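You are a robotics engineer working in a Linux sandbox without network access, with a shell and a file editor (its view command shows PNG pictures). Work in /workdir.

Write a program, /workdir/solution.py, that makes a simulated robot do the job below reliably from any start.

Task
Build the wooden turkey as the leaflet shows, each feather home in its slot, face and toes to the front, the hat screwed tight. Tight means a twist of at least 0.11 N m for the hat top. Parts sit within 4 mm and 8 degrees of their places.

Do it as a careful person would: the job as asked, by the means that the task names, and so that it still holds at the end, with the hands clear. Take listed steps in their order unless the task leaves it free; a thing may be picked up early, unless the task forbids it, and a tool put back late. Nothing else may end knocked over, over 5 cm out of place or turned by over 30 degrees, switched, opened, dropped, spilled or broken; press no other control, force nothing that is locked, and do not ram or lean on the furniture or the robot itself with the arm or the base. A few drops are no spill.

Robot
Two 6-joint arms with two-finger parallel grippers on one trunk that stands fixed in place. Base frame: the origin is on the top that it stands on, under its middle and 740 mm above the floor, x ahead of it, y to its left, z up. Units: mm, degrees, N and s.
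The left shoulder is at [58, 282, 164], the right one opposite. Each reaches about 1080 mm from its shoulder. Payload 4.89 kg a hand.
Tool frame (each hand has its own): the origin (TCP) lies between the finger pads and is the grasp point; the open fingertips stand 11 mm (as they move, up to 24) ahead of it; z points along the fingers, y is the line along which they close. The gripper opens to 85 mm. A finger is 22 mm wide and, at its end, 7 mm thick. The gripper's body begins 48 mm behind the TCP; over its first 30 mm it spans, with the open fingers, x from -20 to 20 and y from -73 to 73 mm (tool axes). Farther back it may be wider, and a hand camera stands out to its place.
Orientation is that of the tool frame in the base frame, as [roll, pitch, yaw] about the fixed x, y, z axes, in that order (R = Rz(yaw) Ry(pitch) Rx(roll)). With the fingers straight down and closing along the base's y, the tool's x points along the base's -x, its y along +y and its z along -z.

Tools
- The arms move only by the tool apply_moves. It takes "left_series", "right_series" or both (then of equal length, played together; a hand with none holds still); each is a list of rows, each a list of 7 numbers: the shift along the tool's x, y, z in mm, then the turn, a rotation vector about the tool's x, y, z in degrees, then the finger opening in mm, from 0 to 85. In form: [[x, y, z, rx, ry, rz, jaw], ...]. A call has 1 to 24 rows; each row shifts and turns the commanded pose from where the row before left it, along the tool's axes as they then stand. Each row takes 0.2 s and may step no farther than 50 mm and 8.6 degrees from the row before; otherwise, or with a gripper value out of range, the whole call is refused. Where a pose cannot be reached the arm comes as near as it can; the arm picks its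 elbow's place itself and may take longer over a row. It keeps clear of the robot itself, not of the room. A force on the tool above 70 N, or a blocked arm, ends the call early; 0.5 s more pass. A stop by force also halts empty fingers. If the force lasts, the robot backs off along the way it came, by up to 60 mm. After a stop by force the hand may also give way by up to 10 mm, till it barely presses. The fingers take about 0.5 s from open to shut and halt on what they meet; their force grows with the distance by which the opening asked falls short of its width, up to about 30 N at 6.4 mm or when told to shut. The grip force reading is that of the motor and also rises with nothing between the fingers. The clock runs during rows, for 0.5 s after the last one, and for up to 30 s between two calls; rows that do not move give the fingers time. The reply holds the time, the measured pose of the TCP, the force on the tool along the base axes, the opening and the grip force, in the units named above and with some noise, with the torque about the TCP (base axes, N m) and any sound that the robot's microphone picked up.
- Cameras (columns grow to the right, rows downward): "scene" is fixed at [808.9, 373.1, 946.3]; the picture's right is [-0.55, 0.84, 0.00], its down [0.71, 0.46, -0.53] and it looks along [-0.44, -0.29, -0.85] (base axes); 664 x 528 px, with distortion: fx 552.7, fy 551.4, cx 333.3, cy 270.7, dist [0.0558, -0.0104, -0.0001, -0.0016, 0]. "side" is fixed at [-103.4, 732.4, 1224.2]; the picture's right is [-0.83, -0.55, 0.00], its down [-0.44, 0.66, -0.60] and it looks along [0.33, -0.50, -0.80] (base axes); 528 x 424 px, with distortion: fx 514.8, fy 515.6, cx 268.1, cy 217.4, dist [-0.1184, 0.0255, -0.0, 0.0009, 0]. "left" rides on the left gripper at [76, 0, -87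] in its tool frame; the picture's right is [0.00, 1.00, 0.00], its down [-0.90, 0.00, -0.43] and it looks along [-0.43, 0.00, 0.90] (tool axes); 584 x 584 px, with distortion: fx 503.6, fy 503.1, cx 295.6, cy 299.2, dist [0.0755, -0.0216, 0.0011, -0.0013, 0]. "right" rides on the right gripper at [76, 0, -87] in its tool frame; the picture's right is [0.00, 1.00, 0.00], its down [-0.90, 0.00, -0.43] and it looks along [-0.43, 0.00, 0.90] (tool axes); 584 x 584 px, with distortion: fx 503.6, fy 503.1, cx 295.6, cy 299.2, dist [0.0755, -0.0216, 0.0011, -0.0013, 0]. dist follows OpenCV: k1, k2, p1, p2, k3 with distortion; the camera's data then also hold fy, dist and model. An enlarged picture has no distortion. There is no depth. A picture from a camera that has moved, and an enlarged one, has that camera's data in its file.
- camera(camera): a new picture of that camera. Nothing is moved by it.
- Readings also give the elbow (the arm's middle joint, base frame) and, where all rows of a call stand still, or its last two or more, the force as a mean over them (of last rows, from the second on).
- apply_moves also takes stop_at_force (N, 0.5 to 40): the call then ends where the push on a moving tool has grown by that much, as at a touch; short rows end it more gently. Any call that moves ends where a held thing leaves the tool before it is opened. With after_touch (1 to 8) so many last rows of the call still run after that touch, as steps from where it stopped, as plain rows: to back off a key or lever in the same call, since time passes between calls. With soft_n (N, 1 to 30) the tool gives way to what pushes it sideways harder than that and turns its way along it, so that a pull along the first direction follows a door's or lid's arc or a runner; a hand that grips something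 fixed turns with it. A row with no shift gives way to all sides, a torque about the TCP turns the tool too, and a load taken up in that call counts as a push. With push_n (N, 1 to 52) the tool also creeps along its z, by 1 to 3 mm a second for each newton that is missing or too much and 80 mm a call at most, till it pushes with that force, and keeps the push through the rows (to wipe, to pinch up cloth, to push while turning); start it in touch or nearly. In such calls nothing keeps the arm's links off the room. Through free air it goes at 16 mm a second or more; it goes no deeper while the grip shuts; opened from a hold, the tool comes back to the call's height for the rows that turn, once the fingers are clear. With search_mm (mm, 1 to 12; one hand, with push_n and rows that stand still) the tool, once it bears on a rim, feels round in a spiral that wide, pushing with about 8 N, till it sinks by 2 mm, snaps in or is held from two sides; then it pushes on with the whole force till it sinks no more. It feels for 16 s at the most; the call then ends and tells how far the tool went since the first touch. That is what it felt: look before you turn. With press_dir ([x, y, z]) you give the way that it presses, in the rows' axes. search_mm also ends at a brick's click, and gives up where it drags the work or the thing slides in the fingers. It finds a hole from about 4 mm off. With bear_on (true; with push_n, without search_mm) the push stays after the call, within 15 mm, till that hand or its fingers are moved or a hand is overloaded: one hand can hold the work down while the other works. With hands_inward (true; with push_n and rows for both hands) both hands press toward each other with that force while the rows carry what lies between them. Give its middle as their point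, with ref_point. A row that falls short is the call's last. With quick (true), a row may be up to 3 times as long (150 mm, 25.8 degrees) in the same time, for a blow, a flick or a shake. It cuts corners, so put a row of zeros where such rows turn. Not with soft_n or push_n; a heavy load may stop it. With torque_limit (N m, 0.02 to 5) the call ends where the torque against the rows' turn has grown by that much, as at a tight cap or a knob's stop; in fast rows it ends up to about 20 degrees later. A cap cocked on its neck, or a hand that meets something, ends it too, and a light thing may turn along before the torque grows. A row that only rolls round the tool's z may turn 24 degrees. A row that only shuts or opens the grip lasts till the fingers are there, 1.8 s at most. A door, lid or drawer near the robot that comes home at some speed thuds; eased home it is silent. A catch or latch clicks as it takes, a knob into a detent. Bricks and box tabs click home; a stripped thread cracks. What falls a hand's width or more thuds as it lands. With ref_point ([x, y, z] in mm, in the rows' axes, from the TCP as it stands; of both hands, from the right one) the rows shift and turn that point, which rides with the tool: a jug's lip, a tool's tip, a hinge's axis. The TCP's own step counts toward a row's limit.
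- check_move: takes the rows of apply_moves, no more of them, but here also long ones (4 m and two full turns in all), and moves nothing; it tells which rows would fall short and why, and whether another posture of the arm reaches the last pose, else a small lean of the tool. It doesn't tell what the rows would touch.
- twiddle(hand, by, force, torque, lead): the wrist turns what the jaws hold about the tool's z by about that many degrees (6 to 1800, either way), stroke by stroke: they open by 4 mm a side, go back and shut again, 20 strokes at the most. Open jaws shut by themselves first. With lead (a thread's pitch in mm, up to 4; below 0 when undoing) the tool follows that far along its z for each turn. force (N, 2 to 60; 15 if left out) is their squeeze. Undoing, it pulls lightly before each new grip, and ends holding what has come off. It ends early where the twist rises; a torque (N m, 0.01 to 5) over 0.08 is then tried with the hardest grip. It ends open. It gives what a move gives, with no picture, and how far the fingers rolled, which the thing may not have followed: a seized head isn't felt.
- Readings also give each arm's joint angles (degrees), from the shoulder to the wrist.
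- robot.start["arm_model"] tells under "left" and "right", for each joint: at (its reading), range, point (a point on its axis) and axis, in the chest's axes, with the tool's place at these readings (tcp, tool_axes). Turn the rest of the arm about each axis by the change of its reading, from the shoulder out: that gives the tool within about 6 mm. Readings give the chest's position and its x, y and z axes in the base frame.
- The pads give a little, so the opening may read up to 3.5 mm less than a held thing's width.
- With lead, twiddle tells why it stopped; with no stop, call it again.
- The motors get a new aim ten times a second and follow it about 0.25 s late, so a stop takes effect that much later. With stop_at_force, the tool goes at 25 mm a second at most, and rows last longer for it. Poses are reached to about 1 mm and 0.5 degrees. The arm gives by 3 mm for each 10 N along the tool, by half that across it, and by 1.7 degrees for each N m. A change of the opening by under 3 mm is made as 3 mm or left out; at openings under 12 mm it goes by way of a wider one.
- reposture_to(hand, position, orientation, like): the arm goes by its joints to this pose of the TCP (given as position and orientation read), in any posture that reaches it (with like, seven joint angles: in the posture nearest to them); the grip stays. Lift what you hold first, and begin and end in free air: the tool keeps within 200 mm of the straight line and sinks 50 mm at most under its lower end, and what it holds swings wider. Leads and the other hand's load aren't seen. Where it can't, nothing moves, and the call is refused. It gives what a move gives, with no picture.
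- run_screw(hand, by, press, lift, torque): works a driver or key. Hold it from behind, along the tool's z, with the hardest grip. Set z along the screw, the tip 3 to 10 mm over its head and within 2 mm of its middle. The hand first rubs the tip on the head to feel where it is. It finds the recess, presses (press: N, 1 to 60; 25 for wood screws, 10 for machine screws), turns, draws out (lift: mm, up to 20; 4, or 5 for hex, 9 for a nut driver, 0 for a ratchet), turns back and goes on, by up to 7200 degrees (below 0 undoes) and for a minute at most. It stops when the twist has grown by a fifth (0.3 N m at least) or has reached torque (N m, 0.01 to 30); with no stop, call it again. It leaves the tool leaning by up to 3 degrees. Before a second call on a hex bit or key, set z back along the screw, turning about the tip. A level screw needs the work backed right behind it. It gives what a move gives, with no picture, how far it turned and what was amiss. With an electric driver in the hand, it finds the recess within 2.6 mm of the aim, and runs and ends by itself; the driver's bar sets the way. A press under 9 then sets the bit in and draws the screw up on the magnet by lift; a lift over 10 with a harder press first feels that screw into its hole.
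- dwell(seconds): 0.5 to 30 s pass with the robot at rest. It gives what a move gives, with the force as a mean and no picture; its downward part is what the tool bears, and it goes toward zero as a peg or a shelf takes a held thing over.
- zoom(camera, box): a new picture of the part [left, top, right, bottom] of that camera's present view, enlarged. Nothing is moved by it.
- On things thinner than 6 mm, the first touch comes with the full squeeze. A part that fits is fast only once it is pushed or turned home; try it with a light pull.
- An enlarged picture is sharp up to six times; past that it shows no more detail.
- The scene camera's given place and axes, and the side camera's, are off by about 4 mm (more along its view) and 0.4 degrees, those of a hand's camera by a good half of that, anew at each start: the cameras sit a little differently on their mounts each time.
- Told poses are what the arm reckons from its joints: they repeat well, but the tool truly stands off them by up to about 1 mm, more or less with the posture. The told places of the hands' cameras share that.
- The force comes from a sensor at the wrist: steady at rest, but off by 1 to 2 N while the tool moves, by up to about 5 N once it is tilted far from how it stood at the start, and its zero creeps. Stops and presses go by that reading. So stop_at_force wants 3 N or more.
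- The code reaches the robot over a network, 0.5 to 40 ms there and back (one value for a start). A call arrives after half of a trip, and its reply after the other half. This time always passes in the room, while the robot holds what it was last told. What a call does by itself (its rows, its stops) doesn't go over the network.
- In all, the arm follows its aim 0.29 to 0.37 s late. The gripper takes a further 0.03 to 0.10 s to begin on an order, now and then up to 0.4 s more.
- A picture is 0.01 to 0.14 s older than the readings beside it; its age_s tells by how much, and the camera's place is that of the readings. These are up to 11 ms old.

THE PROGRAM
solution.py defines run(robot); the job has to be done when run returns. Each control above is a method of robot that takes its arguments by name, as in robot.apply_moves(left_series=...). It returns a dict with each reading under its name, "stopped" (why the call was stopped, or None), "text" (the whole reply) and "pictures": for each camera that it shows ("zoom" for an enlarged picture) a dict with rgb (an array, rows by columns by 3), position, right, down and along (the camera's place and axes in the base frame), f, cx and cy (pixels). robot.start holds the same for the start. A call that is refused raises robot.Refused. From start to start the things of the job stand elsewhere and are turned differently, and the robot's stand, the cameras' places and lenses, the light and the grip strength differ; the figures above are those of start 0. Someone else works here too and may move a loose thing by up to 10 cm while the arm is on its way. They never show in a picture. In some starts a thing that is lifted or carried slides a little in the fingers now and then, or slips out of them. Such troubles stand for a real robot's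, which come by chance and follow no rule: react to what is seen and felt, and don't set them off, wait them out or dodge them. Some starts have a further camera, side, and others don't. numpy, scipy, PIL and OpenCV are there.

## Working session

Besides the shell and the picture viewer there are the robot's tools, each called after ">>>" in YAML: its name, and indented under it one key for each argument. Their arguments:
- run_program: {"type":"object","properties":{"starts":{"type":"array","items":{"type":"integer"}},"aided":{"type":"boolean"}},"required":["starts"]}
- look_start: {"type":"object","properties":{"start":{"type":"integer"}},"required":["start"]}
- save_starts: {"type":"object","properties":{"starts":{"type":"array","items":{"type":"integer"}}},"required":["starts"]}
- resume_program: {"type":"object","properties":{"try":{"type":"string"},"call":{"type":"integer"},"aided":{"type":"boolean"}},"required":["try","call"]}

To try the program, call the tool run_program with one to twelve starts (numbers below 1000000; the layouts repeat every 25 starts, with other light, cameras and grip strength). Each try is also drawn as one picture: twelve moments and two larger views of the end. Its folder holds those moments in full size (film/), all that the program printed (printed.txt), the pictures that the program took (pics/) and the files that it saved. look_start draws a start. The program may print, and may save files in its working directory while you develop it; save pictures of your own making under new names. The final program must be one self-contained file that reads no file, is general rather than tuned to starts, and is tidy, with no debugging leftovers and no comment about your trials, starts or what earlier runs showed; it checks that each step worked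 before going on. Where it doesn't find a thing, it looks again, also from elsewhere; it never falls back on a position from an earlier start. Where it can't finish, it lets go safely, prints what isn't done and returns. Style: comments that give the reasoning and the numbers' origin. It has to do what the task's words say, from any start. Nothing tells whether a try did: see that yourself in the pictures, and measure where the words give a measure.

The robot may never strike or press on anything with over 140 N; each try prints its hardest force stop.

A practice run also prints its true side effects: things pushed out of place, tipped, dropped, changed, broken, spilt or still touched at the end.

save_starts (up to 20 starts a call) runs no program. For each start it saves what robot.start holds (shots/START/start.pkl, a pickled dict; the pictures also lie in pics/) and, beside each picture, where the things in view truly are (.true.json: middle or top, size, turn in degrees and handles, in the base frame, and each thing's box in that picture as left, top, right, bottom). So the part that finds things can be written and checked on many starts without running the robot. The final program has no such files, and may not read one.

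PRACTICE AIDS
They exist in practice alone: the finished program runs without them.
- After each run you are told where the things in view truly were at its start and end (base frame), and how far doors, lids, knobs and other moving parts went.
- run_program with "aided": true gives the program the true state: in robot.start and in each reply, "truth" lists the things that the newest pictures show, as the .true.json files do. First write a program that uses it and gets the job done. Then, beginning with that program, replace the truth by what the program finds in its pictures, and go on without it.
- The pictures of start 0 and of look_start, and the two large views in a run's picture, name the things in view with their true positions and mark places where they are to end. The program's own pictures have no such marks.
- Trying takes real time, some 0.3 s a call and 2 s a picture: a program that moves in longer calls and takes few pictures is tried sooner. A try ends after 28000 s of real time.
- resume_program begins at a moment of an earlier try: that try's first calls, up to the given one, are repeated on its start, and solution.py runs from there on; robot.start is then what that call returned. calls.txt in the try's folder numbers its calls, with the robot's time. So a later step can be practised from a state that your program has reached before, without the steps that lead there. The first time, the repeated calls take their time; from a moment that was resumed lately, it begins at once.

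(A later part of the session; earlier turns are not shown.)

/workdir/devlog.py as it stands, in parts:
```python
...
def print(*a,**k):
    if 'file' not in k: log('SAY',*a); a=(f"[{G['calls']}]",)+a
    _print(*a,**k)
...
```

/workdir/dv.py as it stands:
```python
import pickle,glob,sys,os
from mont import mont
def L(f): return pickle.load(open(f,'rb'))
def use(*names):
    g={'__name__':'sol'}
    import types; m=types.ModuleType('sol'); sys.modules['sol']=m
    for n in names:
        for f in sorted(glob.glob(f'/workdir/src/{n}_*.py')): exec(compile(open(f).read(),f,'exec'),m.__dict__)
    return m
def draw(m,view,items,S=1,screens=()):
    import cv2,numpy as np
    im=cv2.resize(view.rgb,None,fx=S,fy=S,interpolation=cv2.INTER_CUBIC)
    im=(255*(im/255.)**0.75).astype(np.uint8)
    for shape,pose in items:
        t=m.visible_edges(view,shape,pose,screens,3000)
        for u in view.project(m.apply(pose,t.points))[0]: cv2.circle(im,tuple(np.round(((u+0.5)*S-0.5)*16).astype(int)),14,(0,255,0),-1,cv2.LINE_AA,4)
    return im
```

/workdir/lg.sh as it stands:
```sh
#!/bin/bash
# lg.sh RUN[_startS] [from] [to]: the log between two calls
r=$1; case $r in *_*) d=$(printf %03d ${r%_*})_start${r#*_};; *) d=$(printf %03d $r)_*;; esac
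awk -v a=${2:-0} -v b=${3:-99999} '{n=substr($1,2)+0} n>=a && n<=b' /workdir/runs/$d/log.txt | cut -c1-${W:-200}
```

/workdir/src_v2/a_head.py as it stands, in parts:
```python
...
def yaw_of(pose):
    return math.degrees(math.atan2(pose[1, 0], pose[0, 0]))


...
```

```bash
cd /workdir && cat src/e_vision.py src/f_search.py; cat src/b_kin.py | head -100
```

```text
# ---------------------------------------------------------------- pictures

TABLE = np.array([(-90.0, -760.0), (690.0, 760.0)])  # bounds within which the table top lies
CLEAR_EDGE = 0.12  # an edge's contrast over two pixels; grain gives about 0.04


class View:
    """A picture without distortion and the pose of its camera (x right, y down, z ahead)."""

    def __init__(self, rgb, f, centre, pose):
        self.rgb, self.f, self.centre, self.pose = rgb, f, centre, pose
        self.size = np.array(rgb.shape[1::-1])
        # Logarithms make contrast independent of the light; the 16 keeps down grain in the dark.
        self.smooth = cv2.GaussianBlur(np.float32(rgb) + 16, (0, 0), 0.7)
        self.log = np.log(self.smooth)
        self.depth = np.full(rgb.shape[:2], np.inf, np.float32)  # of the robot, where it shows
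        self.white = None  # the table's colour
        self.flows = {}

    @classmethod
    def of(cls, picture):
        rgb, f, centre = np.asarray(picture["rgb"], np.uint8), picture["f"], np.array([picture["cx"], picture["cy"]])
        if picture.get("dist") is not None:
            seen, flat = (np.array([[f, 0, centre[0]], [0, fy, centre[1]], [0, 0, 1]]) for fy in (picture.get("fy", f), f))
            maps = cv2.initUndistortRectifyMap(seen, np.array(picture["dist"], float), None, flat,
                                               rgb.shape[1::-1], cv2.CV_32FC1)
            rgb = cv2.remap(rgb, *maps, cv2.INTER_CUBIC, borderMode=cv2.BORDER_REPLICATE)
        pose = shift(*picture["position"])
        pose[:3, :3] = Rotation.from_matrix(np.c_[picture["right"], picture["down"], picture["along"]]).as_matrix()
        return cls(rgb, f, centre, pose)

    def project(self, points):
        """The pixels of points and their depths."""
        local = apply(inv(self.pose), points)
        return self.f * local[..., :2] / np.maximum(local[..., 2:], 1) + self.centre, local[..., 2]

    def rays(self, pixels):
        flat = (np.asarray(pixels, float) - self.centre) / self.f
        return np.concatenate([flat, np.ones_like(flat[..., :1])], -1) @ self.pose[:3, :3].T

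    def paint(self, image, solid, value, rim=3):
        """Fills the outline of a convex solid, and rim pixels round it."""
        pixels, depths = self.project(solid)
        if np.sum(depths > 15) > 2:
            hull = cv2.convexHull(np.clip(pixels[depths > 15], -2e4, 2e4).astype(np.int32))
            cv2.fillConvexPoly(image, hull, value)
            cv2.polylines(image, [hull], True, value, 2 * rim)

    def note_robot(self, balls, own_gripper):
        ball = lathed([(0.5, -0.87), (1.03, 0), (0.5, 0.87)], 10) @ self.pose[:3, :3].T
        depths = self.project(balls[:, :3])[1]
        for index in np.argsort(-depths):
            if depths[index] > 1.2 * balls[index, 3]:
                self.paint(self.depth, balls[index, :3] + ball * balls[index, 3], depths[index])
        for solid in own_gripper:
            self.paint(self.depth, solid, 0.0, rim=round(self.f / 200))

    def note_white(self, default):
        """Takes the pale, greyish pixels within the table's bounds for the table's colour."""
        pixels = np.stack(np.meshgrid(*[np.arange(5, size, 10) for size in self.size]), -1).reshape(-1, 2)
        rays = self.rays(pixels)
        spots = self.pose[:3, 3] + rays * self.pose[2, 3] / np.maximum(-rays[:, 2:], 0.01)
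        free = np.all((spots[:, :2] > TABLE[0]) & (spots[:, :2] < TABLE[1]), 1)
        colours = self.log[pixels[:, 1], pixels[:, 0]][free & np.isinf(self.depth[pixels[:, 1], pixels[:, 0]])]
        grey = colours[(np.ptp(colours, axis=1) < 0.33) & (colours.mean(1) > 4.5)]
        self.white = np.median(grey, 0) if len(grey) > 150 else default

    def shows(self, pixels, depths, depth_image=None):
        """Which points, as projected, lie in the picture and not behind the robot."""
        inside = np.all((pixels > 3) & (pixels < self.size - 4), -1) & (depths > 15)
        column, row = np.moveaxis(np.clip(pixels, 0, self.size - 1).astype(int), -1, 0)
        return inside & (depths < (self.depth if depth_image is None else depth_image)[row, column])

    def sees(self, points, screens=()):
        seen = self.shows(*self.project(points))
        for shape, pose in screens:
            if seen.any():
                back = inv(pose)
                seen[seen] = ~shape.hides(apply(back, self.pose[:3, 3]), apply(back, points[seen]))
        return seen

    def tints(self, pixels):
        """The colours at pixels, in the terms of COLOURS."""
        return (self.sample(self.log, pixels) - self.white) @ np.array(
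            [[1 / 3, 1, 0], [1 / 3, -1, 1], [1 / 3, 0, -1]], np.float32)

    def edge_flow(self, blur):
        """The edges as vectors at twice the angle of their normals, so that clutter cancels in the blur."""
        if blur not in self.flows:
            x, y = (cv2.Sobel(self.log, -1, *order, scale=0.25) for order in ((1, 0), (0, 1)))
            flow = np.dstack([np.sum(x * x - y * y, 2), np.sum(2 * x * y, 2)])
            flow /= np.linalg.norm(flow, axis=2, keepdims=True) + CLEAR_EDGE ** 2
            self.flows[blur] = cv2.GaussianBlur(flow, (0, 0), blur) * blur
        return self.flows[blur]

    def sample(self, image, pixels):
        pixels = pixels.astype(np.float32)
        flat = pixels.reshape(len(pixels), -1, 2)
        out = cv2.remap(image, flat[..., 0], flat[..., 1], cv2.INTER_LINEAR, borderMode=cv2.BORDER_REPLICATE)
        return out.reshape(pixels.shape[:-1] + image.shape[2:])


@dataclass
class Trace:
    """Edge samples of a shape in one view, and the edges that the picture has across each."""
    view: View
    points: np.ndarray  # in the shape's frame
    across: np.ndarray  # unit normals in the picture
    weight: np.ndarray
    scale: np.ndarray  # pixels for each mm
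    found: np.ndarray = None  # (samples, 4): places of the picture's edges along across
    strength: np.ndarray = None  # their contrast, from 0 to 1


def visible_edges(view, shape, pose, screens=(), most=400):
    """The outline, creases and marks of a shape that the view shows at this pose."""
    eye = apply(inv(pose), view.pose[:3, 3])
    toward = unit(eye - shape.points)
    facing_a, facing_b = np.sum(toward * shape.normal_a, 1), np.sum(toward * shape.normal_b, 1)
    outline = facing_a * facing_b < 0
    inner = (shape.is_crease | shape.is_mark) & (np.minimum(facing_a, facing_b) > 0.2)
    chosen = np.flatnonzero(outline | inner)
    chosen = chosen[view.sees(apply(pose, shape.points[chosen]), [(shape, pose), *screens])]
    chosen = chosen[np.linspace(0, len(chosen) - 1, min(most, len(chosen))).astype(int)]
    points = apply(pose, shape.points[chosen])
    pixels, depths = view.project(points)
    run = view.project(points + shape.tangents[chosen] @ pose[:3, :3].T)[0] - pixels
    scale = view.f / depths
    # Creases often have next to no contrast; edges seen end-on count for little.
    weight = np.where(outline | shape.is_mark, 1.0, 0.3)[chosen] * np.minimum(
        shape.length[chosen] * np.linalg.norm(run, axis=1) / scale, 1.0)
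    return Trace(view, shape.points[chosen], unit(run[:, ::-1] * [1, -1]), weight, scale)


def find_edges(trace, pose, reach):
    """Looks across each sample, reach mm to either side, for the four clearest edges."""
    view, across = trace.view, trace.across
    pixels = view.project(apply(pose, trace.points))[0]
    half = int(np.clip(reach * np.median(trace.scale), 4, 60))
    line = pixels[:, None] + np.arange(-half - 2, half + 3)[:, None] * across[:, None]
    sideways = (across[:, ::-1] * [1, -1])[:, None]
    profile = sum(view.sample(view.smooth, line + k * sideways) for k in (-1.5, 0, 1.5)) / 3
    # Edges are placed by the plain slope: in the logarithm they would lie toward their dark side.
    slope = np.linalg.norm(profile[:, 2:] - profile[:, :-2], axis=2)
    before, here, after = slope[:, :-2], slope[:, 1:-1], slope[:, 2:]
    contrast = np.linalg.norm(np.log(profile[:, 3:-1] / profile[:, 1:-3]), axis=2)
    peaks = np.where((here >= before) & (here > after), contrast, 0)
    place = np.arange(-half, half + 1) + (before - after) / 2 / np.minimum(before + after - 2 * here, -1e-6)
    best = np.argsort(-peaks, 1)[:, :4]
    peaks = np.take_along_axis(peaks, best, 1)
    trace.found = np.take_along_axis(place, best, 1) + np.sum(pixels * across, 1)[:, None]
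    trace.strength = peaks ** 2 / (peaks ** 2 + CLEAR_EDGE ** 2)


def pull(trace, pose, blur):
    """How far (mm) the picture's edges lie off the samples, how surely, and the derivatives.

    Edges within about blur mm attract. The derivatives are by a step of the shape in its own axes."""
    view = trace.view
    relative = inv(view.pose) @ pose
    local = apply(relative, trace.points)
    pixels = view.f * local[:, :2] / local[:, 2:] + view.centre
    miss = (trace.found - np.sum(pixels * trace.across, 1)[:, None]) / trace.scale[:, None]
    spread = np.maximum(blur, 0.8 / trace.scale)[:, None]
    likely = trace.strength * np.exp(-0.5 * np.minimum((miss / spread) ** 2, 50))
    total = likely.sum(1) + 1e-9
    normal = np.c_[trace.across, -np.sum(trace.across * local[:, :2], 1) / local[:, 2]]
    own = normal @ relative[:3, :3]
    return np.sum(likely * miss, 1) / total, likely.max(1), np.c_[own, np.radians(np.cross(trace.points, own))]


@dataclass
class Fit:
    pose: np.ndarray
    match: float  # the share of the expected edges that the pictures have
    count: float  # how many edge samples that is reckoned from


def best_of(fits):
    return max(fits, key=lambda fit: fit.match)


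def fit_pose(shape, pose, views, doubt, screens=(), reach=4.0, finest=0.25, frame=None):
    """Moves a shape until its edges lie on those of the pictures.

    doubt is how far the given pose may be wrong: mm along and degrees about the axes of frame,
    which is the pose itself if left out."""
    first, inside = pose, np.eye(4) if frame is None else inv(frame) @ pose
    carry = np.kron(np.eye(2), inside[:3, :3])  # from a step in the shape's axes to one in frame's
    carry[:3, 3:] = np.radians(np.cross(inside[:3, 3], inside[:3, :3].T).T)
    stiffness = carry.T @ np.diag(1 / np.square(doubt)) @ carry
    match = count = 0.0
    for reach in np.geomspace(reach, max(3 * finest, 0.6), 3):
        traces = [visible_edges(view, shape, pose, screens) for view in views]
        traces = [trace for trace in traces if len(trace.points) > 5]
        if not traces:
            return Fit(first, 0.0, 0.0)
        for trace in traces:
            find_edges(trace, pose, 1.5 * reach)
        for blur in np.geomspace(reach * 0.7, reach / 3, 4):
            matrix, vector = stiffness.copy(), -stiffness @ step_between(first, pose)
            match = count = 0.0
            for trace in traces:
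                miss, sure, slopes = pull(trace, pose, blur)
                weight = trace.weight * sure / (sure + 0.15) * sure / np.maximum(blur, 0.8 / trace.scale) ** 2
                matrix += slopes.T @ (weight[:, None] * slopes)
                vector += slopes.T @ (weight * miss)
                match, count = match + trace.weight @ sure, count + trace.weight.sum()
            pose = pose @ stepped(np.linalg.solve(matrix, vector))
    return Fit(pose, match / count, count)


# ---------------------------------------------------------------- searching

def likeness(tints, colour):
    """How well tints go with a colour, from 0 to 1.

    Shade changes the brightness and gloss the saturation much more than either changes the hue."""
    brightness, *chroma = COLOURS[colour]
    saturation = math.hypot(*chroma)
    along = unit(np.add(chroma, 1e-6))
    off = tints[..., 1:] - np.float32(chroma)
    misfit = (((tints[..., 0] - brightness) / 0.3) ** 2 + (off @ along / (0.05 + 0.2 * saturation)) ** 2
              + (off @ (along[::-1] * [1, -1]) / (0.05 + 0.06 * saturation)) ** 2)
    return 1 / (1 + (misfit / 4) ** 2)


def colour_scores(kind, poses, views, masks):
    """For each pose, how far the views show the kind's colours where they should be."""
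    scores = []
    for colour, points in kind.patches:
        places = placed(poses, points)
        total, count = 0.0, 0.0
        for view, mask in zip(views, masks):
            pixels, depths = view.project(places)
            seen = view.shows(pixels, depths, mask)
            if seen.any():
                total = total + np.sum(likeness(view.tints(pixels), colour) * seen, 1)
                count = count + seen.sum(1)
        scores.append(np.zeros(len(poses)) + total / (count + 0.15 * len(points)))
    return 0.5 * scores[0] + 0.5 * np.mean(scores, 0)


def table_grid(region, cell, height):
    ranges = [np.arange(low, high, cell) for low, high in np.transpose(region)]
    return np.stack(np.meshgrid(*ranges, [height], indexing="ij"), -1)[:, :, 0]


def off_robot(spots):
    """How far spots on the table lie from the feet of the robot's mast and arms."""
    return np.min([np.linalg.norm(spots[..., :2] - ball[:2], axis=-1) - ball[3] - 10
                   for ball in (MAST[0], *(balls[0] for balls in PEDESTALS.values()))], 0)


def blobs(kind, rest, views, masks, region, most):
    """Places on the table where the kind's leading colour makes a blob of its size."""
    colour, points = kind.patches[0]
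    inner, outer = kind.blob
    cell = float(np.clip(inner / 4, 2.5, 6))
    grid = table_grid(region, cell, apply(rest, points)[:, 2].mean())
    total, count = np.zeros((2,) + grid.shape[:2], np.float32)
    for view, mask in zip(views, masks):
        pixels, depths = view.project(grid)
        # Steep views count most, as they show a thing where it stands.
        weight = view.shows(pixels, depths, mask) * unit(view.pose[:3, 3] - grid)[..., 2] ** 4
        total += weight * likeness(view.tints(pixels), colour)
        count += weight
    span = np.arange(-round(outer / cell) - 1, round(outer / cell) + 2) * cell
    radii = np.hypot(span, span[:, None])
    disc, rim = ((cv2.filter2D(total, -1, kernel / kernel.sum()) /
                  (cv2.filter2D(count, -1, kernel / kernel.sum()) + 0.1))
                 for kernel in (1.0 * (radii <= inner), 1.0 * (abs(radii - outer) <= cell)))
    contrast, places = disc - rim, []
    contrast[off_robot(grid) < inner] = 0
    while len(places) < most and contrast.max() > 0.15:
        places.append(grid[np.unravel_index(contrast.argmax(), contrast.shape)])
        contrast[np.linalg.norm(grid - places[-1], axis=-1) < max(outer * 0.7, 20)] = 0
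    return places


def poses_round(kind, rest, place):
    """Poses to try for a blob, in groups of like yaw: (yaws, shifts, 4, 4)."""
    lead = apply(rest, kind.patches[0][1]).mean(0)
    period = kind.period if rest[2, 2] > 0.99 else 360
    span = np.linspace(-1, 1, 7) * max(kind.blob[0] * 0.4, 4)
    yaws = np.arange(0, period, 3 if kind.shape.radius > 80 else 15)
    poses = np.array([on_table(*place[:2], yaw) @ shift(-lead[0], -lead[1]) @ rest for yaw in yaws])
    return poses[:, None] + np.array([shift(x, y) - np.eye(4) for x in span for y in span])


def fit_on_table(shape, pose, views, screens, reach, finest=0.4):
    """Fits a thing that keeps its way of lying: it may only slide and turn on the table."""
    middle = apply(pose, shape.middle)
    frame = shift(*middle[:2])
    return fit_pose(shape, pose, views, [3 * reach, 3 * reach, 0.4, 0.1, 0.1, 15], screens, reach, finest, frame)


def slide_onto_edges(shape, pose, views, screens, span, frame=None, turns=None):
    """The pose, slid by up to span mm and turned a little, at which most edges run the right way.

    It slides and turns in the x-y plane of frame, which is the table if left out."""
    if frame is None:
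        frame = shift(*apply(pose, shape.middle)[:2])
        turns = np.linspace(-1, 1, 5) * min(math.degrees(span / 2 / shape.radius), 12)
    steps = np.linspace(-span, span, 13)
    slides = np.array([shift(x, y) for x in steps for y in steps])
    poses = np.vstack([frame @ slides @ turn(z=angle) @ inv(frame) @ pose for angle in turns])
    scores = np.zeros(len(poses))
    for view in views:
        trace = visible_edges(view, shape, pose, screens, most=120)
        if len(trace.points) > 5:
            pixels, depths = view.project(placed(poses, trace.points))
            flow = view.sample(view.edge_flow(round(1 + span / 9 * np.median(trace.scale))), pixels)
            x, y = trace.across.T
            scores += (flow[..., 0] * (x * x - y * y) + flow[..., 1] * 2 * x * y) * view.shows(pixels, depths) @ trace.weight
    return poses[scores.argmax()]


def masks_of(views, screens):
    """Depth images in which the robot and the things already known hide what lies behind them."""
    masks = [view.depth.copy() for view in views]
    for view, mask in zip(views, masks):
        for shape, pose in screens:
            for solid in shape.corners:
                view.paint(mask, apply(pose, solid), 0.0, rim=1)
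    return masks


def search(kind, shape, views, screens, region, rests=(np.eye(4),), most=4):
    """The likeliest place of a thing in the region: a Fit whose match includes its colours."""
    masks = masks_of(views, screens)
    span = float(np.clip(shape.radius / 4, 8, 30))

    def tried(start):
        start = slide_onto_edges(shape, start, views, screens, span)
        fit = fit_on_table(shape, start, views, screens, span / 5 + 1, 0.7)
        fit.match *= colour_scores(kind, fit.pose[None], views, masks)[0] * fit.count / (fit.count + 15)
        return fit

    fits = [Fit(None, 0.0, 0.0)]
    for rest in rests:
        for place in blobs(kind, rest, views, masks, region, most):
            poses = poses_round(kind, rest, place)
            scores = colour_scores(kind, poses.reshape(-1, 4, 4), views, masks).reshape(poses.shape[:2])
            by_yaw = scores.max(1)
            for _ in range(4):
                yaw = by_yaw.argmax()
                if by_yaw[yaw] < max(0.3, 0.8 * scores.max(), best_of(fits).match):
                    break
                start = poses[yaw, scores[yaw].argmax()]
                fits.append(tried(start))
                by_yaw[[gap(start, pose)[1] < 20 for pose in poses[:, 0]]] = 0
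    # An outline often fits nearly as well when it is turned by quarters, so these are tried too.
    best = best_of(fits)
    if best.pose is not None:
        middle = shift(*apply(best.pose, shape.middle if shape.radius > 45 else np.zeros(3))[:2])
        fits += [tried(middle @ turn(z=yaw) @ inv(middle) @ best.pose) for yaw in range(0, kind.period, 90)]
    return best_of(fits)


def table_bounds(views):
    """The range of x and y in which the table's plane looks grey in the views."""
    grid = table_grid(TABLE, 10, 0)
    grey = count = 0
    for view in views:
        pixels, depths = view.project(grid)
        seen, tints = view.shows(pixels, depths), view.tints(pixels)
        grey = grey + seen * (np.linalg.norm(tints[..., 1:], axis=-1) < 0.09) * (tints[..., 0] > -0.5)
        count = count + seen
    plain = cv2.erode(np.uint8(grey > 0.6 * count), np.ones((5, 5), np.uint8))
    spots = grid[plain > 0][:, :2]
    return np.array([spots.min(0) - 20, spots.max(0) + 20]) if len(spots) > 2000 else TABLE


# ---------------------------------------------------------------- arms
# The link lengths are read off robot.start["arm_model"]. The right arm is the left one's
# mirror image. Joint vectors leave out the third joint, which is locked.

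HANDS = ("left", "right")
MIRROR = np.diag([1.0, -1.0, 1.0, 1.0])
BASE = np.array([60.0, 420.0, 164.0])
UPPER_ARM, FOREARM, WRIST_LINK, TOOL_LENGTH = 425.0, 392.0, 100.0, 242.0
SHOULDER_OUT, ELBOW_IN, WRIST_OUT = 138.0, 131.0, 127.0
# The joints' ranges less a margin; the elbow and the wrist also stay off their
# stretched postures, where small steps of the tool need large ones of the joints.
JOINT_LOW = np.array([-165.0, -90.0, 14.0, -62.0, 14.0, -171.0])
JOINT_HIGH = np.array([165.0, 108.0, 160.0, 268.0, 166.0, 171.0])
LEAST_AHEAD = 90.0  # with the wrist nearer over the column than this, the column would have to whirl
CAMERA_AT = np.array([76.0, 0.0, -87.0])  # the hand camera in the tool frame
CAMERA_LEAN = 25.5  # its view leans toward the fingers by this angle


def other(hand):
    return HANDS[hand == "left"]


def turns_about(axis, angles):
    return Rotation.from_rotvec(np.outer(angles, axis), degrees=True).as_matrix()


def forward(hand, joints):
    """For n joint vectors: the 8 points from base to TCP (n, 8, 3) and the tool's poses."""
    q = np.atleast_2d(joints)
    column = turns_about(Z, -q[:, 0])
    upper = column @ turns_about(Y, q[:, 1])
    fore = upper @ turns_about(Y, q[:, 2])
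    wrist = fore @ turns_about(Y, -q[:, 3])
    tool = wrist @ turns_about(X, q[:, 4] - 90) @ turns_about(Z, q[:, 5]) @ DOWN[:3, :3]
    side = column[:, :, 1]
    links = [np.tile(BASE, (len(q), 1)), -SHOULDER_OUT * side, UPPER_ARM * upper[:, :, 2],
             ELBOW_IN * side, FOREARM * fore[:, :, 2], -WRIST_OUT * side,
             WRIST_LINK * wrist[:, :, 0], TOOL_LENGTH * tool[:, :, 2]]
    points = np.cumsum(np.stack(links, 1), 1)
    poses = np.tile(np.eye(4), (len(q), 1, 1))
    poses[:, :3, :3], poses[:, :3, 3] = tool, points[:, -1]
    if hand == "right":
        return points * [1, -1, 1], MIRROR @ poses @ MIRROR
    return points, poses


def wrist_ahead(joints):
    """How far the wrist stands ahead of the column, in the arm's plane."""
    _, shoulder, elbow, wrist = np.radians(np.atleast_2d(joints)[:, :4].T)
    return UPPER_ARM * np.sin(shoulder) + FOREARM * np.sin(shoulder + elbow) + WRIST_LINK * np.cos(shoulder + elbow - wrist)


def inverse(hand, pose):
    """The joints for a tool pose, with elbow and wrist as at the start; None if out of reach."""
    if hand == "right":
        pose = MIRROR @ pose @ MIRROR
    wrist = pose[:3, 3] - TOOL_LENGTH * pose[:3, 2] - BASE
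    offset = SHOULDER_OUT - ELBOW_IN + WRIST_OUT
    ahead = wrist[0] ** 2 + wrist[1] ** 2 - offset ** 2
    if ahead < LEAST_AHEAD ** 2:
        return None
    ahead = math.sqrt(ahead)
    heading = math.atan2(wrist[1], wrist[0]) + math.atan2(offset, ahead)
    rest = turn(z=-math.degrees(heading)) @ pose @ DOWN
    pitch = math.atan2(rest[0, 2], rest[2, 2])
    x, z = ahead - WRIST_LINK * math.cos(pitch), wrist[2] + WRIST_LINK * math.sin(pitch)
    bend = (x * x + z * z - UPPER_ARM ** 2 - FOREARM ** 2) / (2 * UPPER_ARM * FOREARM)
    if abs(bend) > 1:
        return None
    elbow = math.acos(bend)
    shoulder = math.atan2(x, z) - math.atan2(FOREARM * math.sin(elbow), UPPER_ARM + FOREARM * bend)
    q = np.degrees([-heading, shoulder, elbow, shoulder + elbow - pitch,
                    math.acos(np.clip(rest[1, 2], -1, 1)), math.atan2(rest[1, 0], rest[1, 1])])
    return q if np.all(q >= JOINT_LOW) and np.all(q <= JOINT_HIGH) else None


def aimed_at(target, distance, heading, lean):
    """The tool pose whose camera sees target from that distance.

    The view leans from straight down by lean, toward the direction heading."""
    pose = turn(z=heading) @ turn(y=CAMERA_LEAN - lean) @ DOWN
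    along = pose[:3, :3] @ turn(y=-CAMERA_LEAN)[:3, 2]
    pose[:3, 3] = np.asarray(target) - distance * along - pose[:3, :3] @ CAMERA_AT
    return pose


def looking(eye, target, heading):
    """The tool pose with the camera at eye, aimed at target, the picture's foot toward heading."""
    along = unit(np.subtract(target, eye))
    right = unit(np.cross(turn(z=heading)[:3, 0], along))
    pose = np.eye(4)
    pose[:3, :3] = np.c_[np.cross(right, along), right, along]
    pose = pose @ turn(y=CAMERA_LEAN)
    pose[:3, 3] = eye - pose[:3, :3] @ CAMERA_AT
    return pose
```

```bash
cd /workdir && cat src/c_shapes.py | sed -n 1,111p; cat sim.py vw.py why.py; W=170 ./lg.sh 25_10 255 320
```

```text
# ---------------------------------------------------------------- shapes

class Shape:
    """A rigid thing as convex solids, with sample points along all edges that a camera may see.

    marks are closed lines that lie on a face (rims of holes), each with that face's normal."""

    def __init__(self, solids, marks=(), pitch=2.0):
        hulls = [ConvexHull(np.asarray(solid, float)) for solid in solids]
        self.marks = list(marks)
        self.corners = [hull.points[hull.vertices] for hull in hulls]
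        self.planes = [np.unique(hull.equations.round(5), axis=0) for hull in hulls]
        everything = np.vstack(self.corners)
        self.low, self.high = everything.min(0), everything.max(0)
        self.middle = (self.low + self.high) / 2
        self.radius = np.linalg.norm(everything - self.middle, axis=1).max()
        samples = []
        for index, hull in enumerate(hulls):
            rows = np.vstack([self.along(*edge, pitch) for edge in self.hull_edges(hull)])
            for planes in self.planes[:index] + self.planes[index + 1:]:  # seams are no edges
                rows = rows[(rows[:, :3] @ planes[:, :3].T + planes[:, 3]).max(1) > 0.3]
            samples.append(rows)
        for loop, normal in marks:
            samples += [self.along(a, b, normal, normal, min(pitch, 1.5))
                        for a, b in zip(loop, np.roll(loop, -1, 0))]
        samples = np.vstack(samples)
        self.points, self.tangents, self.normal_a, self.normal_b = np.split(samples[:, :12], 4, 1)
        self.length = samples[:, 12]
        bend = np.sum(self.normal_a * self.normal_b, 1)
        self.is_mark, self.is_crease = bend > 0.999999, bend < 0.8

    @staticmethod
    def hull_edges(hull):
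        normals = hull.equations[:, :3]
        for face, (corners, neighbours) in enumerate(zip(hull.simplices, hull.neighbors)):
            for k, neighbour in enumerate(neighbours):
                if neighbour > face and normals[face] @ normals[neighbour] < 0.9999:
                    a, b = hull.points[np.delete(corners, k)]
                    yield a, b, normals[face], normals[neighbour]

    @staticmethod
    def along(a, b, normal_a, normal_b, pitch):
        length = np.linalg.norm(b - a)
        count = max(1, round(length / pitch))
        points = a + np.outer((np.arange(count) + 0.5) / count, b - a)
        return np.c_[points, np.tile(np.r_[(b - a) / length, normal_a, normal_b, length / count], (count, 1))]

    def inner_points(self, count=60):
        """Points spread through the solids and up to 2.5 mm from their faces."""
        points = np.random.default_rng(0).uniform(self.low, self.high, (200 * count, 3))
        return points[self.distance(points) < -2.5][:count]

    def distance(self, points):
        """About how far points lie outside; never more than they truly do."""
        outside = np.min([(points @ planes[:, :3].T + planes[:, 3]).max(-1) for planes in self.planes], 0)
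        boxed = np.linalg.norm(points - np.clip(points, self.low, self.high), axis=-1)
        return np.where(boxed > 0, np.maximum(outside, boxed), outside)

    def hides(self, eye, points):
        """Which of the points lie behind this shape as seen from eye (both in its frame)."""
        rays = points - eye
        reach = np.linalg.norm(rays, axis=1)
        rays = rays / reach[:, None]
        toward = self.middle - eye
        near = np.flatnonzero((toward @ toward - (rays @ toward) ** 2 < self.radius ** 2))
        hidden = np.zeros(len(points), bool)
        for planes in self.planes if len(near) else ():
            slope = rays[near] @ planes[:, :3].T
            # The solids are shrunk a little, so that they do not hide their own outline.
            cut = -(planes[:, :3] @ eye + planes[:, 3] + 0.15) / np.where(abs(slope) < 1e-9, 1e-9, slope)
            enter = np.where(slope < 0, cut, 0).max(1)
            leave = np.where(slope >= 0, cut, np.inf).min(1)
            hidden[near] |= enter < np.minimum(leave, reach[near])
        return hidden


def block(x, y, z):
    """The corners of a box, given its ranges."""
    return np.array([(a, b, c) for a in x for b in y for c in z], float)


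def slab(outline, axis, faces):
    """A flat outline, drawn out along one axis between two faces."""
    return np.vstack([np.insert(np.asarray(outline, float), axis, face, 1) for face in faces])


def ring(radius, z, count=36):
    angles = np.arange(count) * 2 * np.pi / count
    return np.c_[radius * np.cos(angles), radius * np.sin(angles), np.full(count, z)]


def lathed(profile, count=36):
    return np.vstack([ring(radius, z, count) for radius, z in profile])


def barrel(radius, end_radius, height):
    """The profile of an ellipsoid with flat ends."""
    return [(math.sqrt(radius ** 2 - (radius ** 2 - end_radius ** 2) * t * t), (t + 1) * height / 2)
            for t in (-1, -0.82, -0.6, -0.33, 0, 0.33, 0.6, 0.82, 1)]


def opening(pose, x, y):
    """The rim of an x by y hole in the face that pose's z stands on."""
    return apply(pose, np.array([(-x, -y, 0), (x, -y, 0), (x, y, 0), (-x, y, 0)]) / 2), pose[:3, 2]


def mirrored(half):
    """A whole outline from its half at x > 0."""
    return [(sign * x, y) for x, y in half for sign in (-1, 1)]
"""Offline walk through the whole job with the planner only."""
from why import *
import time
def fresh(s):
    B=builder('25_5',0); F=L(f'v/found{s}.pkl'); sc=B.scene
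    for t in sc.loose: t.put(settled(t.kind.shape,F[t.kind.name]) if t not in sc.cards else F[t.kind.name])
    sc.region=np.array([[-60.,-700],[660,700]]); B.surveys=2
    for a in B.arms: a.joints=PARKED[0]; a.pose=forward(a.hand,a.joints)[1][0]
    return B
def fill(B,n):
    for step in B.steps[:n]:
        for seat in step:
            t=next(t for t in B.scene.things if t.kind is seat.kind and not t.built); t.put(seat.at(0),seat.carrier); t.built=seat.name
if __name__=='__main__':
  for s in sys.argv[1:]:
    B=fresh(s); fill(B,1); print('layout',s,B.scene.stand.pose[:2,3].round(),round(yaw_of(B.scene.stand.pose)))
    P=Planner(B.scene,B.arms)
    for seat in B.steps[1][:2]:
        res=[]
        for hand in HANDS:
            for g in grips_of(seat.kind):
                tool=g.tool; poses=[seat.at(h)@tool for h in (0,seat.entry+12,seat.entry+STAND_OFF)]
                if poses[0][2,2]>-0.15: continue
                sl=P.slack(P.room(hand),poses,round(g.width),round(g.width+6))
                if sl[0]>0: res.append(f"{hand[0]}{g.width:.0f}/{math.degrees(math.acos(-tool[2,2])):.0f}:"+','.join(f'{x:.0f}' for x in sl))
        print('  ',seat.name[-6:],' '.join(sorted(set(res))))
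from dv import *
m=use(*'abcdefghijkl'); globals().update({k:v for k,v in vars(m).items() if not k.startswith('__')})
np.set_printoptions(precision=2,suppress=True,linewidth=160)
KINDS={k.name:k for k in (STAND,LONG_RACK,SHORT_RACK,LEAFLET,COLOUR_CARD,FEET,BODY,WINGS,COLLAR,HEAD,BRIM,HAT,*FEATHERS)}
def RUN(r):
    a,_,b=str(r).partition('_'); return glob.glob(f'/workdir/runs/{int(a):03d}_'+(f'start{b}' if b else '*'))[0]
def LV(r,n):
    d=L(f'{RUN(r)}/view{int(n):04d}.pkl'); P=d['pose']
    v=View(cv2.imdecode(d['rgb'],1),d['f'],d['centre'],P)
    v.white=d['white']; dp=cv2.imdecode(d['depth'],-1).astype(np.float32); dp[dp>60000]=np.inf; v.depth=dp; v.d=d; v.n=int(n)
    v.things=[(KINDS[n],p,c,b) for n,p,c,b in d['things']]; return v
def nums(r): return sorted(int(f[-8:-4]) for f in glob.glob(RUN(r)+'/view*.pkl'))
def overlay(v,S=1,on=True):
    it=[(k.shape,p) for k,p,c,b in v.things]
    im=draw(m,v,it if on else [],S,it); im=np.ascontiguousarray(im); cv2.putText(im,str(v.n),(4,22),0,0.7,(255,0,0),2); return im
class FakeRobot:
    class Refused(Exception): pass
def builder(r,n):
    """A Builder with the state saved at that call, for offline planning."""
    s=L(f'{RUN(r)}/state{int(n):04d}.pkl'); rb=FakeRobot(); st={'pictures':{}}
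    for h in HANDS:
        a=s['arms'][h]; P=a.get('pose',a.get('aim')); q=a.get('joints'); q=inverse(h,P) if q is None else q
        C=P@(a['mount'] if 'mount' in a else a['camera'][0])
        st.update({h+'_position':P[:3,3],h+'_orientation':Rotation.from_matrix(P[:3,:3]).as_euler('xyz',degrees=True),h+'_joint angles':np.insert(q,2,0),h+'_grip_width':a.get('width',a['load_width'] if a['load'] is not None else a['jaw']),h+'_contact_force':[0,0,0],h+'_torque':[0,0,0]})
        st['pictures'][h]=dict(rgb=np.zeros((584,584,3)),f=503.6,cx=292,cy=292,position=C[:3,3],right=C[:3,0],down=C[:3,1],along=C[:3,2])
    rb.start=st; B=Builder(rb); T=B.scene.things; K={t.kind.name:t.kind for t in T}
    ref=lambda c: None if c is None else B.rig.arms[c] if isinstance(c,str) else T[c]
    for t,x in zip(T,s['things']): t.kind,t.local,t.carrier,t.built,t.missing=K[x[0]],x[1],ref(x[2]),x[3],x[4]
    B.scene.region,B.surveys=s['region'],s['surveys']
    for a in B.arms:
        a.__dict__.update({k:v for k,v in s['arms'][a.hand].items() if k in('jaw','lens','load','load_width','tries','unsure','way_out')}); a.load=ref(a.load)
    return B
if __name__=='__main__':
    r=sys.argv[1]; ims=[overlay(LV(r,n.rstrip('-')),1,not n.endswith('-')) for n in sys.argv[2:]]
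    n=len(ims); mont(ims,'v/a.png',n if n<4 else 3 if n<7 else 4,None if n<4 else 480 if n<7 else 380,1.0)
from vw import *
def parts_of(B,hand,q,opening,but=()):
    """names of the binding constraints"""
    q=np.atleast_2d(q); out={}
    balls,tools=robot_balls(hand,q)
    out['mast']=ball_gap(balls,MAST)[0]-SELF_MARGIN
    out['opedestal']=ball_gap(balls,PEDESTALS[other(hand)])[0]-SELF_MARGIN
    out['pedestal']=ball_gap(balls[:,WRIST_BALL-5:],PEDESTALS[hand])[0]-SELF_MARGIN
    out['upper']=ball_gap(balls[:,WRIST_BALL+5:],balls[:,:ELBOW_BALL])[0]-SELF_MARGIN
    out['fore']=ball_gap(balls[:,HAND_BALL:],balls[:,ELBOW_BALL:WRIST_BALL])[0]-SELF_MARGIN
    out['ahead']=wrist_ahead(q)[0]-LEAST_AHEAD
    links=(balls[:,:HAND_BALL]-PADDING+[0,0,0,5])[0]; L=apply(tools[0],gripper_lumps(opening,4).reshape(-1,3))
    out['table']=min(L[:,2].min(),(links[:,2]-links[:,3]).min())
    for name,(s,p) in [('chairs',CHAIRS)]+[(t.kind.name,(t.kind.bulk or t.kind.shape,t.pose)) for t in B.scene.known(but)]:
        d=s.distance(apply(inv(p),L)); k=d.argmin()
        a=(s.distance(apply(inv(p),links[:,:3]))-links[:,3]).min()
        if d.min()<3: out[name+str(gripper_lumps(opening,4).reshape(-1,3)[k].round().astype(int).tolist())]=d.min()
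        if a<3: out['arm:'+name]=a
    return {k:round(float(v)) for k,v in out.items() if v<3}
def why_seat(B,seat,maxcost=99):
    for hand in HANDS:
        for g in grips_of(seat.kind):
          if g.cost<maxcost:
            for s in seat.turns()[:1] if seat.kind in FEATHERS else seat.turns():
                poses=[s.at(h)@g.tool for h in (s.spare,s.entry+STAND_OFF)]
                if poses[0][2,2]>-0.15: continue
                q=[inverse(hand,p) for p in poses]
                tilt=math.degrees(math.acos(-g.tool[2,2]))
                print(hand,f'w{g.width} cost {g.cost:.1f} tilt {tilt:.0f} z',poses[0][:3,2],'x',poses[0][:3,0],[None if a is None else parts_of(B,hand,a,round(g.width+6)) for a in q])
if __name__=='__main__':
    B=builder(sys.argv[1],sys.argv[2])
    for t in B.scene.loose: print(t.kind.name,t.pose[:2,3].round(),round(yaw_of(t.pose)),end='; ')
    seat=B.open_seats()[0][0]; print(seat.name,seat.at(0)[:3,3],seat.out)
    why_seat(B,seat,float(sys.argv[3]) if len(sys.argv)>3 else 2.5)
[256 342s]   follow stand True 0.65 n322 s0.53 [-0.2  0.1  0. ]
[257 342s]   in seat short blue feather 0.68 n112 [-0.4  0.1 -2.7 -1.   1.2  0.1]
[257 342s] PICK short blue feather right (394,-236,7;102) for short blue feather in slot 4 grip cost 0.5 w 8 open 28 cpu 37
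[259 345s]   follow short rack True 0.82 n317 s0.71 [ 0.3 -0.  -0. ]
[259 345s]   in seat short blue feather 0.62 n55 [-0.1 -0.7 -1.5 -0.6  0.4  0.2]
[261 347s]   follow short rack True 0.81 n275 s0.67 [-0.   0.2 -0. ]
[262 349s]   feel short 0.5 F [-0.3  0.9  0.6]
[263 350s]   jaw 0 -> 7.9 twist before 0.02
[264 352s]   way right 4 0.2s
[266 355s]   follow stand True 0.71 n318 s0.57 [ 0.2 -0.1 -0.1]
[267 355s]   sight thing 0.85 n121 [ 0.  -0.5  0.  -0.8  0.  -0.4] tip 0.9
[269 356s]   follow stand True 0.72 n321 s0.60 [-0.3 -0.3  0. ]
[270 356s]   sight thing 0.82 n120 [-0.  -0.1  0.   0.1  0.  -0.3] tip 0.2
[272 360s]   feel short 3.9 F [-0.4 -0.5  0.7]
[272 360s]   sink short blue feather in slot 4 to 0: -0.2
[273 361s]   jaw 14 -> 13.1 twist before 0.00
[275 363s]   follow stand True 0.67 n305 s0.55 [0.1 0.2 0. ]
[276 363s]   in seat short blue feather 0.69 n113 [-0.2  0.2 -0.3 -0.7 -0.9 -0.1]
[276 363s] PICK feet right (289,-453,0;-89) for feet grip cost 1.5 w 57.5 open 78 cpu 39
[278 369s]   follow feet True 0.73 n250 s0.61 [ 0.5  1.2 -0.2]
[280 371s]   follow feet True 0.77 n262 s0.64 [-0.1  0.2  0.2]
[281 372s]   feel short 0.8 F [0.1 0.6 0.9]
[282 374s]   jaw 0 -> 57.6 twist before 0.02
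[285 379s]  search stand 0.13 (308,-53,-0;36) views 1
[285 379s]   follow stand True 0.68 n199 s0.33 [-0.  -0.9 -0.1]
[286 379s]   sight thing 0.49 n406 [ 1.5 -0.2  0.  -0.   0.  -0.6] tip 1.5
[288 382s]  search stand 0.21 (292,-30,-1;-90) views 1
[288 382s]   follow stand True 0.64 n212 s0.36 [ 0.2 -0.   0. ]
[289 382s]   sight thing 0.45 n404 [ 0.2  0.1  0.  -0.   0.  -0.2] tip 0.2
[291 387s]   feel short 33.0 F [-0.3  0.7 -0.2]
[292 388s]   feel short 28.6 F [ 2.8  0.6 -0.3]
[292 388s]   sink feet to 82: 111.1
[293 389s]   jaw 64 -> 63.5 twist before 0.01
[295 391s]  search stand 0.27 (291,-30,-0;-90) views 1
[295 391s]   follow stand True 0.62 n264 s0.41 [ 0.2 -0.2  0.2]
[296 391s]   in seat feet 0.14 n454 [-0.5 -1.8 11.1  1.  -0.8 -1.9]
[296 391s]   in seat feet 0.63 n370 [  0.6  -0.4 116.5   6.9   0.1  -0.1]
[296 391s] LOOK FOR feet
[300 401s]  search stand 0.24 (293,-27,-0;-90) views 1
[300 401s]   follow stand True 0.48 n284 s0.37 [-0.9  1.1 -0.3]
[300 401s]   in seat feet 0.28 n565 [ 0.1 -1.8 -0.1  5.2  1.1  0.1]
[300 401s]   in seat feet 0.28 n565 [ 0.1 -1.8 -0.1  5.2  1.1  0.1]
[300 401s]   looked: missing False (250,-29,136;-90)
[300 401s] PICK feet right (250,-29,136;-90) for feet grip cost 0.0 w 56.5 open 76 cpu 46
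[302 406s]   follow stand True 0.66 n286 s0.48 [ 1.7 -1.3  0.3]
[304 408s]   follow stand True 0.70 n214 s0.51 [-0.6  0.2  0. ]
[305 410s]   feel short 1.0 F [-0.1  0.3  0.5]
[306 412s]   jaw 0 -> 33.1 twist before 0.02
[307 414s]   jaw 76 -> 76.0 twist before -0.02
[307 414s] SAY Trying again: the fingers missed the feet.
[308 416s] LOOK FOR feet
[312 420s]  search stand 0.12 (266,-26,0;-92) views 1
[312 420s]   follow stand False 0.21 n277 s0.14 [0. 0. 0.]
[312 420s]  search feet 0.23 (189,57,0;90) views 2
[315 428s]  search feet 0.18 (203,-123,0;136) views 4
[318 433s]  search feet 0.16 (194,-119,-1;93) views 6
```

```bash
cd /workdir && python3 vw.py 25_10 289 296 300 304 311 312- && ls runs/025_start10 | grep -v -E 'view|state'
```

```text
calls.txt
film
film.png
log.txt
pics
printed.txt
solution.py
```

View /workdir/v/a.png

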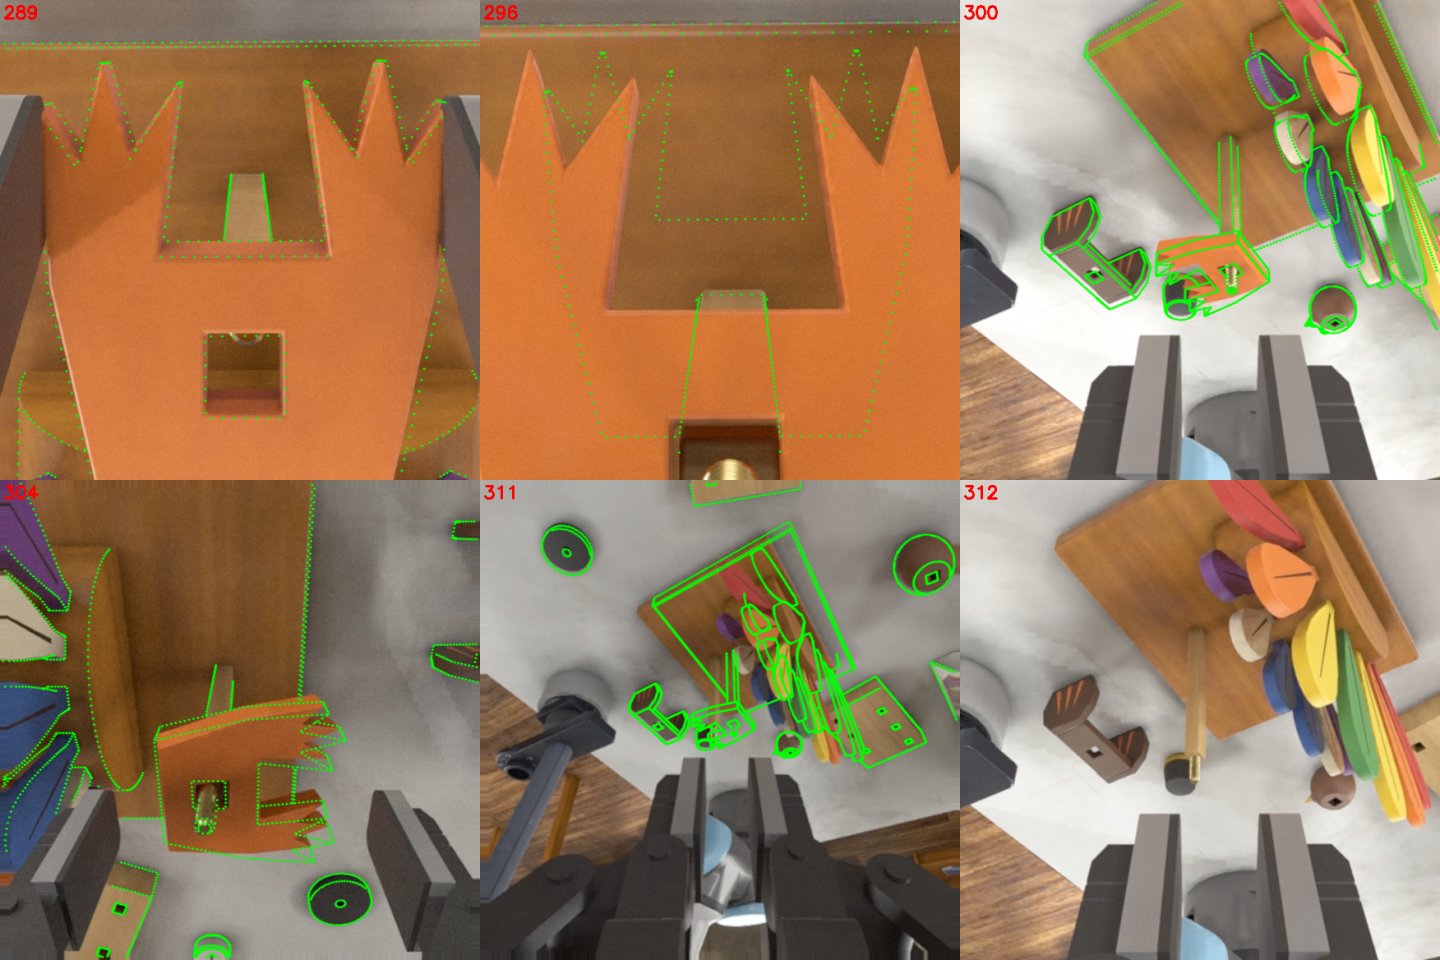

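```bash
cd /workdir && grep -h "PICK feet" runs/02[1-5]*/log.txt | cut -c1-110; cat > t44.py <<'EOF'
from sim import *
for s in range(13):
    F=L(f'v/found{s}.pkl'); print(s,' '.join(f"{k[:7]}({p[0,3]:.0f},{p[1,3]:.0f};{yaw_of(p):.0f})" for k,p in F.items() if k in('stand','long rack','short rack','leaflet','colour card','feet')))
EOF
python3 t44.py
```

```text
[337 425s] PICK feet right (153,289,0;-6) for feet grip cost 0.0 w 56.5 open 76 cpu 46
[343 439s] PICK feet right (156,-84,0;155) for feet grip cost 0.0 w 56.5 open 76 cpu 50
[325 405s] PICK feet right (153,21,0;-120) for feet grip cost 2.3 w 56.5 open 76 cpu 39
[357 447s] PICK feet right (201,105,0;-98) for feet grip cost 0.0 w 56.5 open 76 cpu 43
[276 363s] PICK feet right (289,-453,0;-89) for feet grip cost 1.5 w 57.5 open 78 cpu 39
[300 401s] PICK feet right (250,-29,136;-90) for feet grip cost 0.0 w 56.5 open 76 cpu 46
[353 500s] PICK feet right (161,97,0;90) for feet grip cost 0.0 w 56.5 open 76 cpu 55
0 stand(246,83;-91) long ra(363,404;-107) short r(344,-168;118) colour (487,403;-9) leaflet(463,-233;-4) feet(153,289;-6)
1 stand(501,81;-170) long ra(357,314;-87) short r(365,-165;74) colour (545,395;2) leaflet(490,-275;-8) feet(234,-19;-148)
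2 stand(370,-87;13) long ra(317,194;-74) short r(374,-386;90) colour (529,162;7) leaflet(503,-510;-1) feet(156,-83;154)
3 stand(191,19;-90) long ra(307,254;-88) short r(294,-187;91) colour (428,376;-10) leaflet(412,-224;5) feet(-2,149;-5)
4 stand(228,-117;-168) long ra(299,133;-104) short r(283,-334;97) colour (547,187;-3) leaflet(503,-441;8) feet(501,-29;-106)
5 stand(167,65;-92) long ra(310,319;-104) short r(341,-227;87) colour (487,375;9) leaflet(436,-252;-6) feet(94,-145;35)
6 stand(367,-0;96) long ra(372,246;-95) short r(298,-235;106) colour (550,288;-5) leaflet(95,626;-82) feet(153,21;-120)
7 stand(382,145;-95) long ra(266,442;-58) short r(213,-87;77) colour (408,509;7) leaflet(815,190;-49) feet(161,97;90)
8 stand(232,-34;-170) long ra(398,231;-115) short r(310,-310;118) colour (535,283;4) leaflet(520,-240;-4) feet(155,-227;171)
9 stand(268,79;-85) long ra(446,320;-86) short r(347,-229;84) colour (544,365;8) leaflet(508,-184;-4) feet(427,5;91)
10 stand(289,-29;-90) long ra(387,230;-111) short r(369,-277;102) colour (522,305;11) leaflet(500,-407;6) feet(290,-453;-88)
11 stand(298,121;-89) long ra(372,363;-89) short r(366,-92;91) colour (563,472;-3) leaflet(510,-207;-1) feet(190,-57;-118)
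12 stand(401,-122;89) long ra(379,142;-124) short r(360,-432;100) colour (556,144;3) leaflet(452,-496;-3) feet(142,-281;-1)
```

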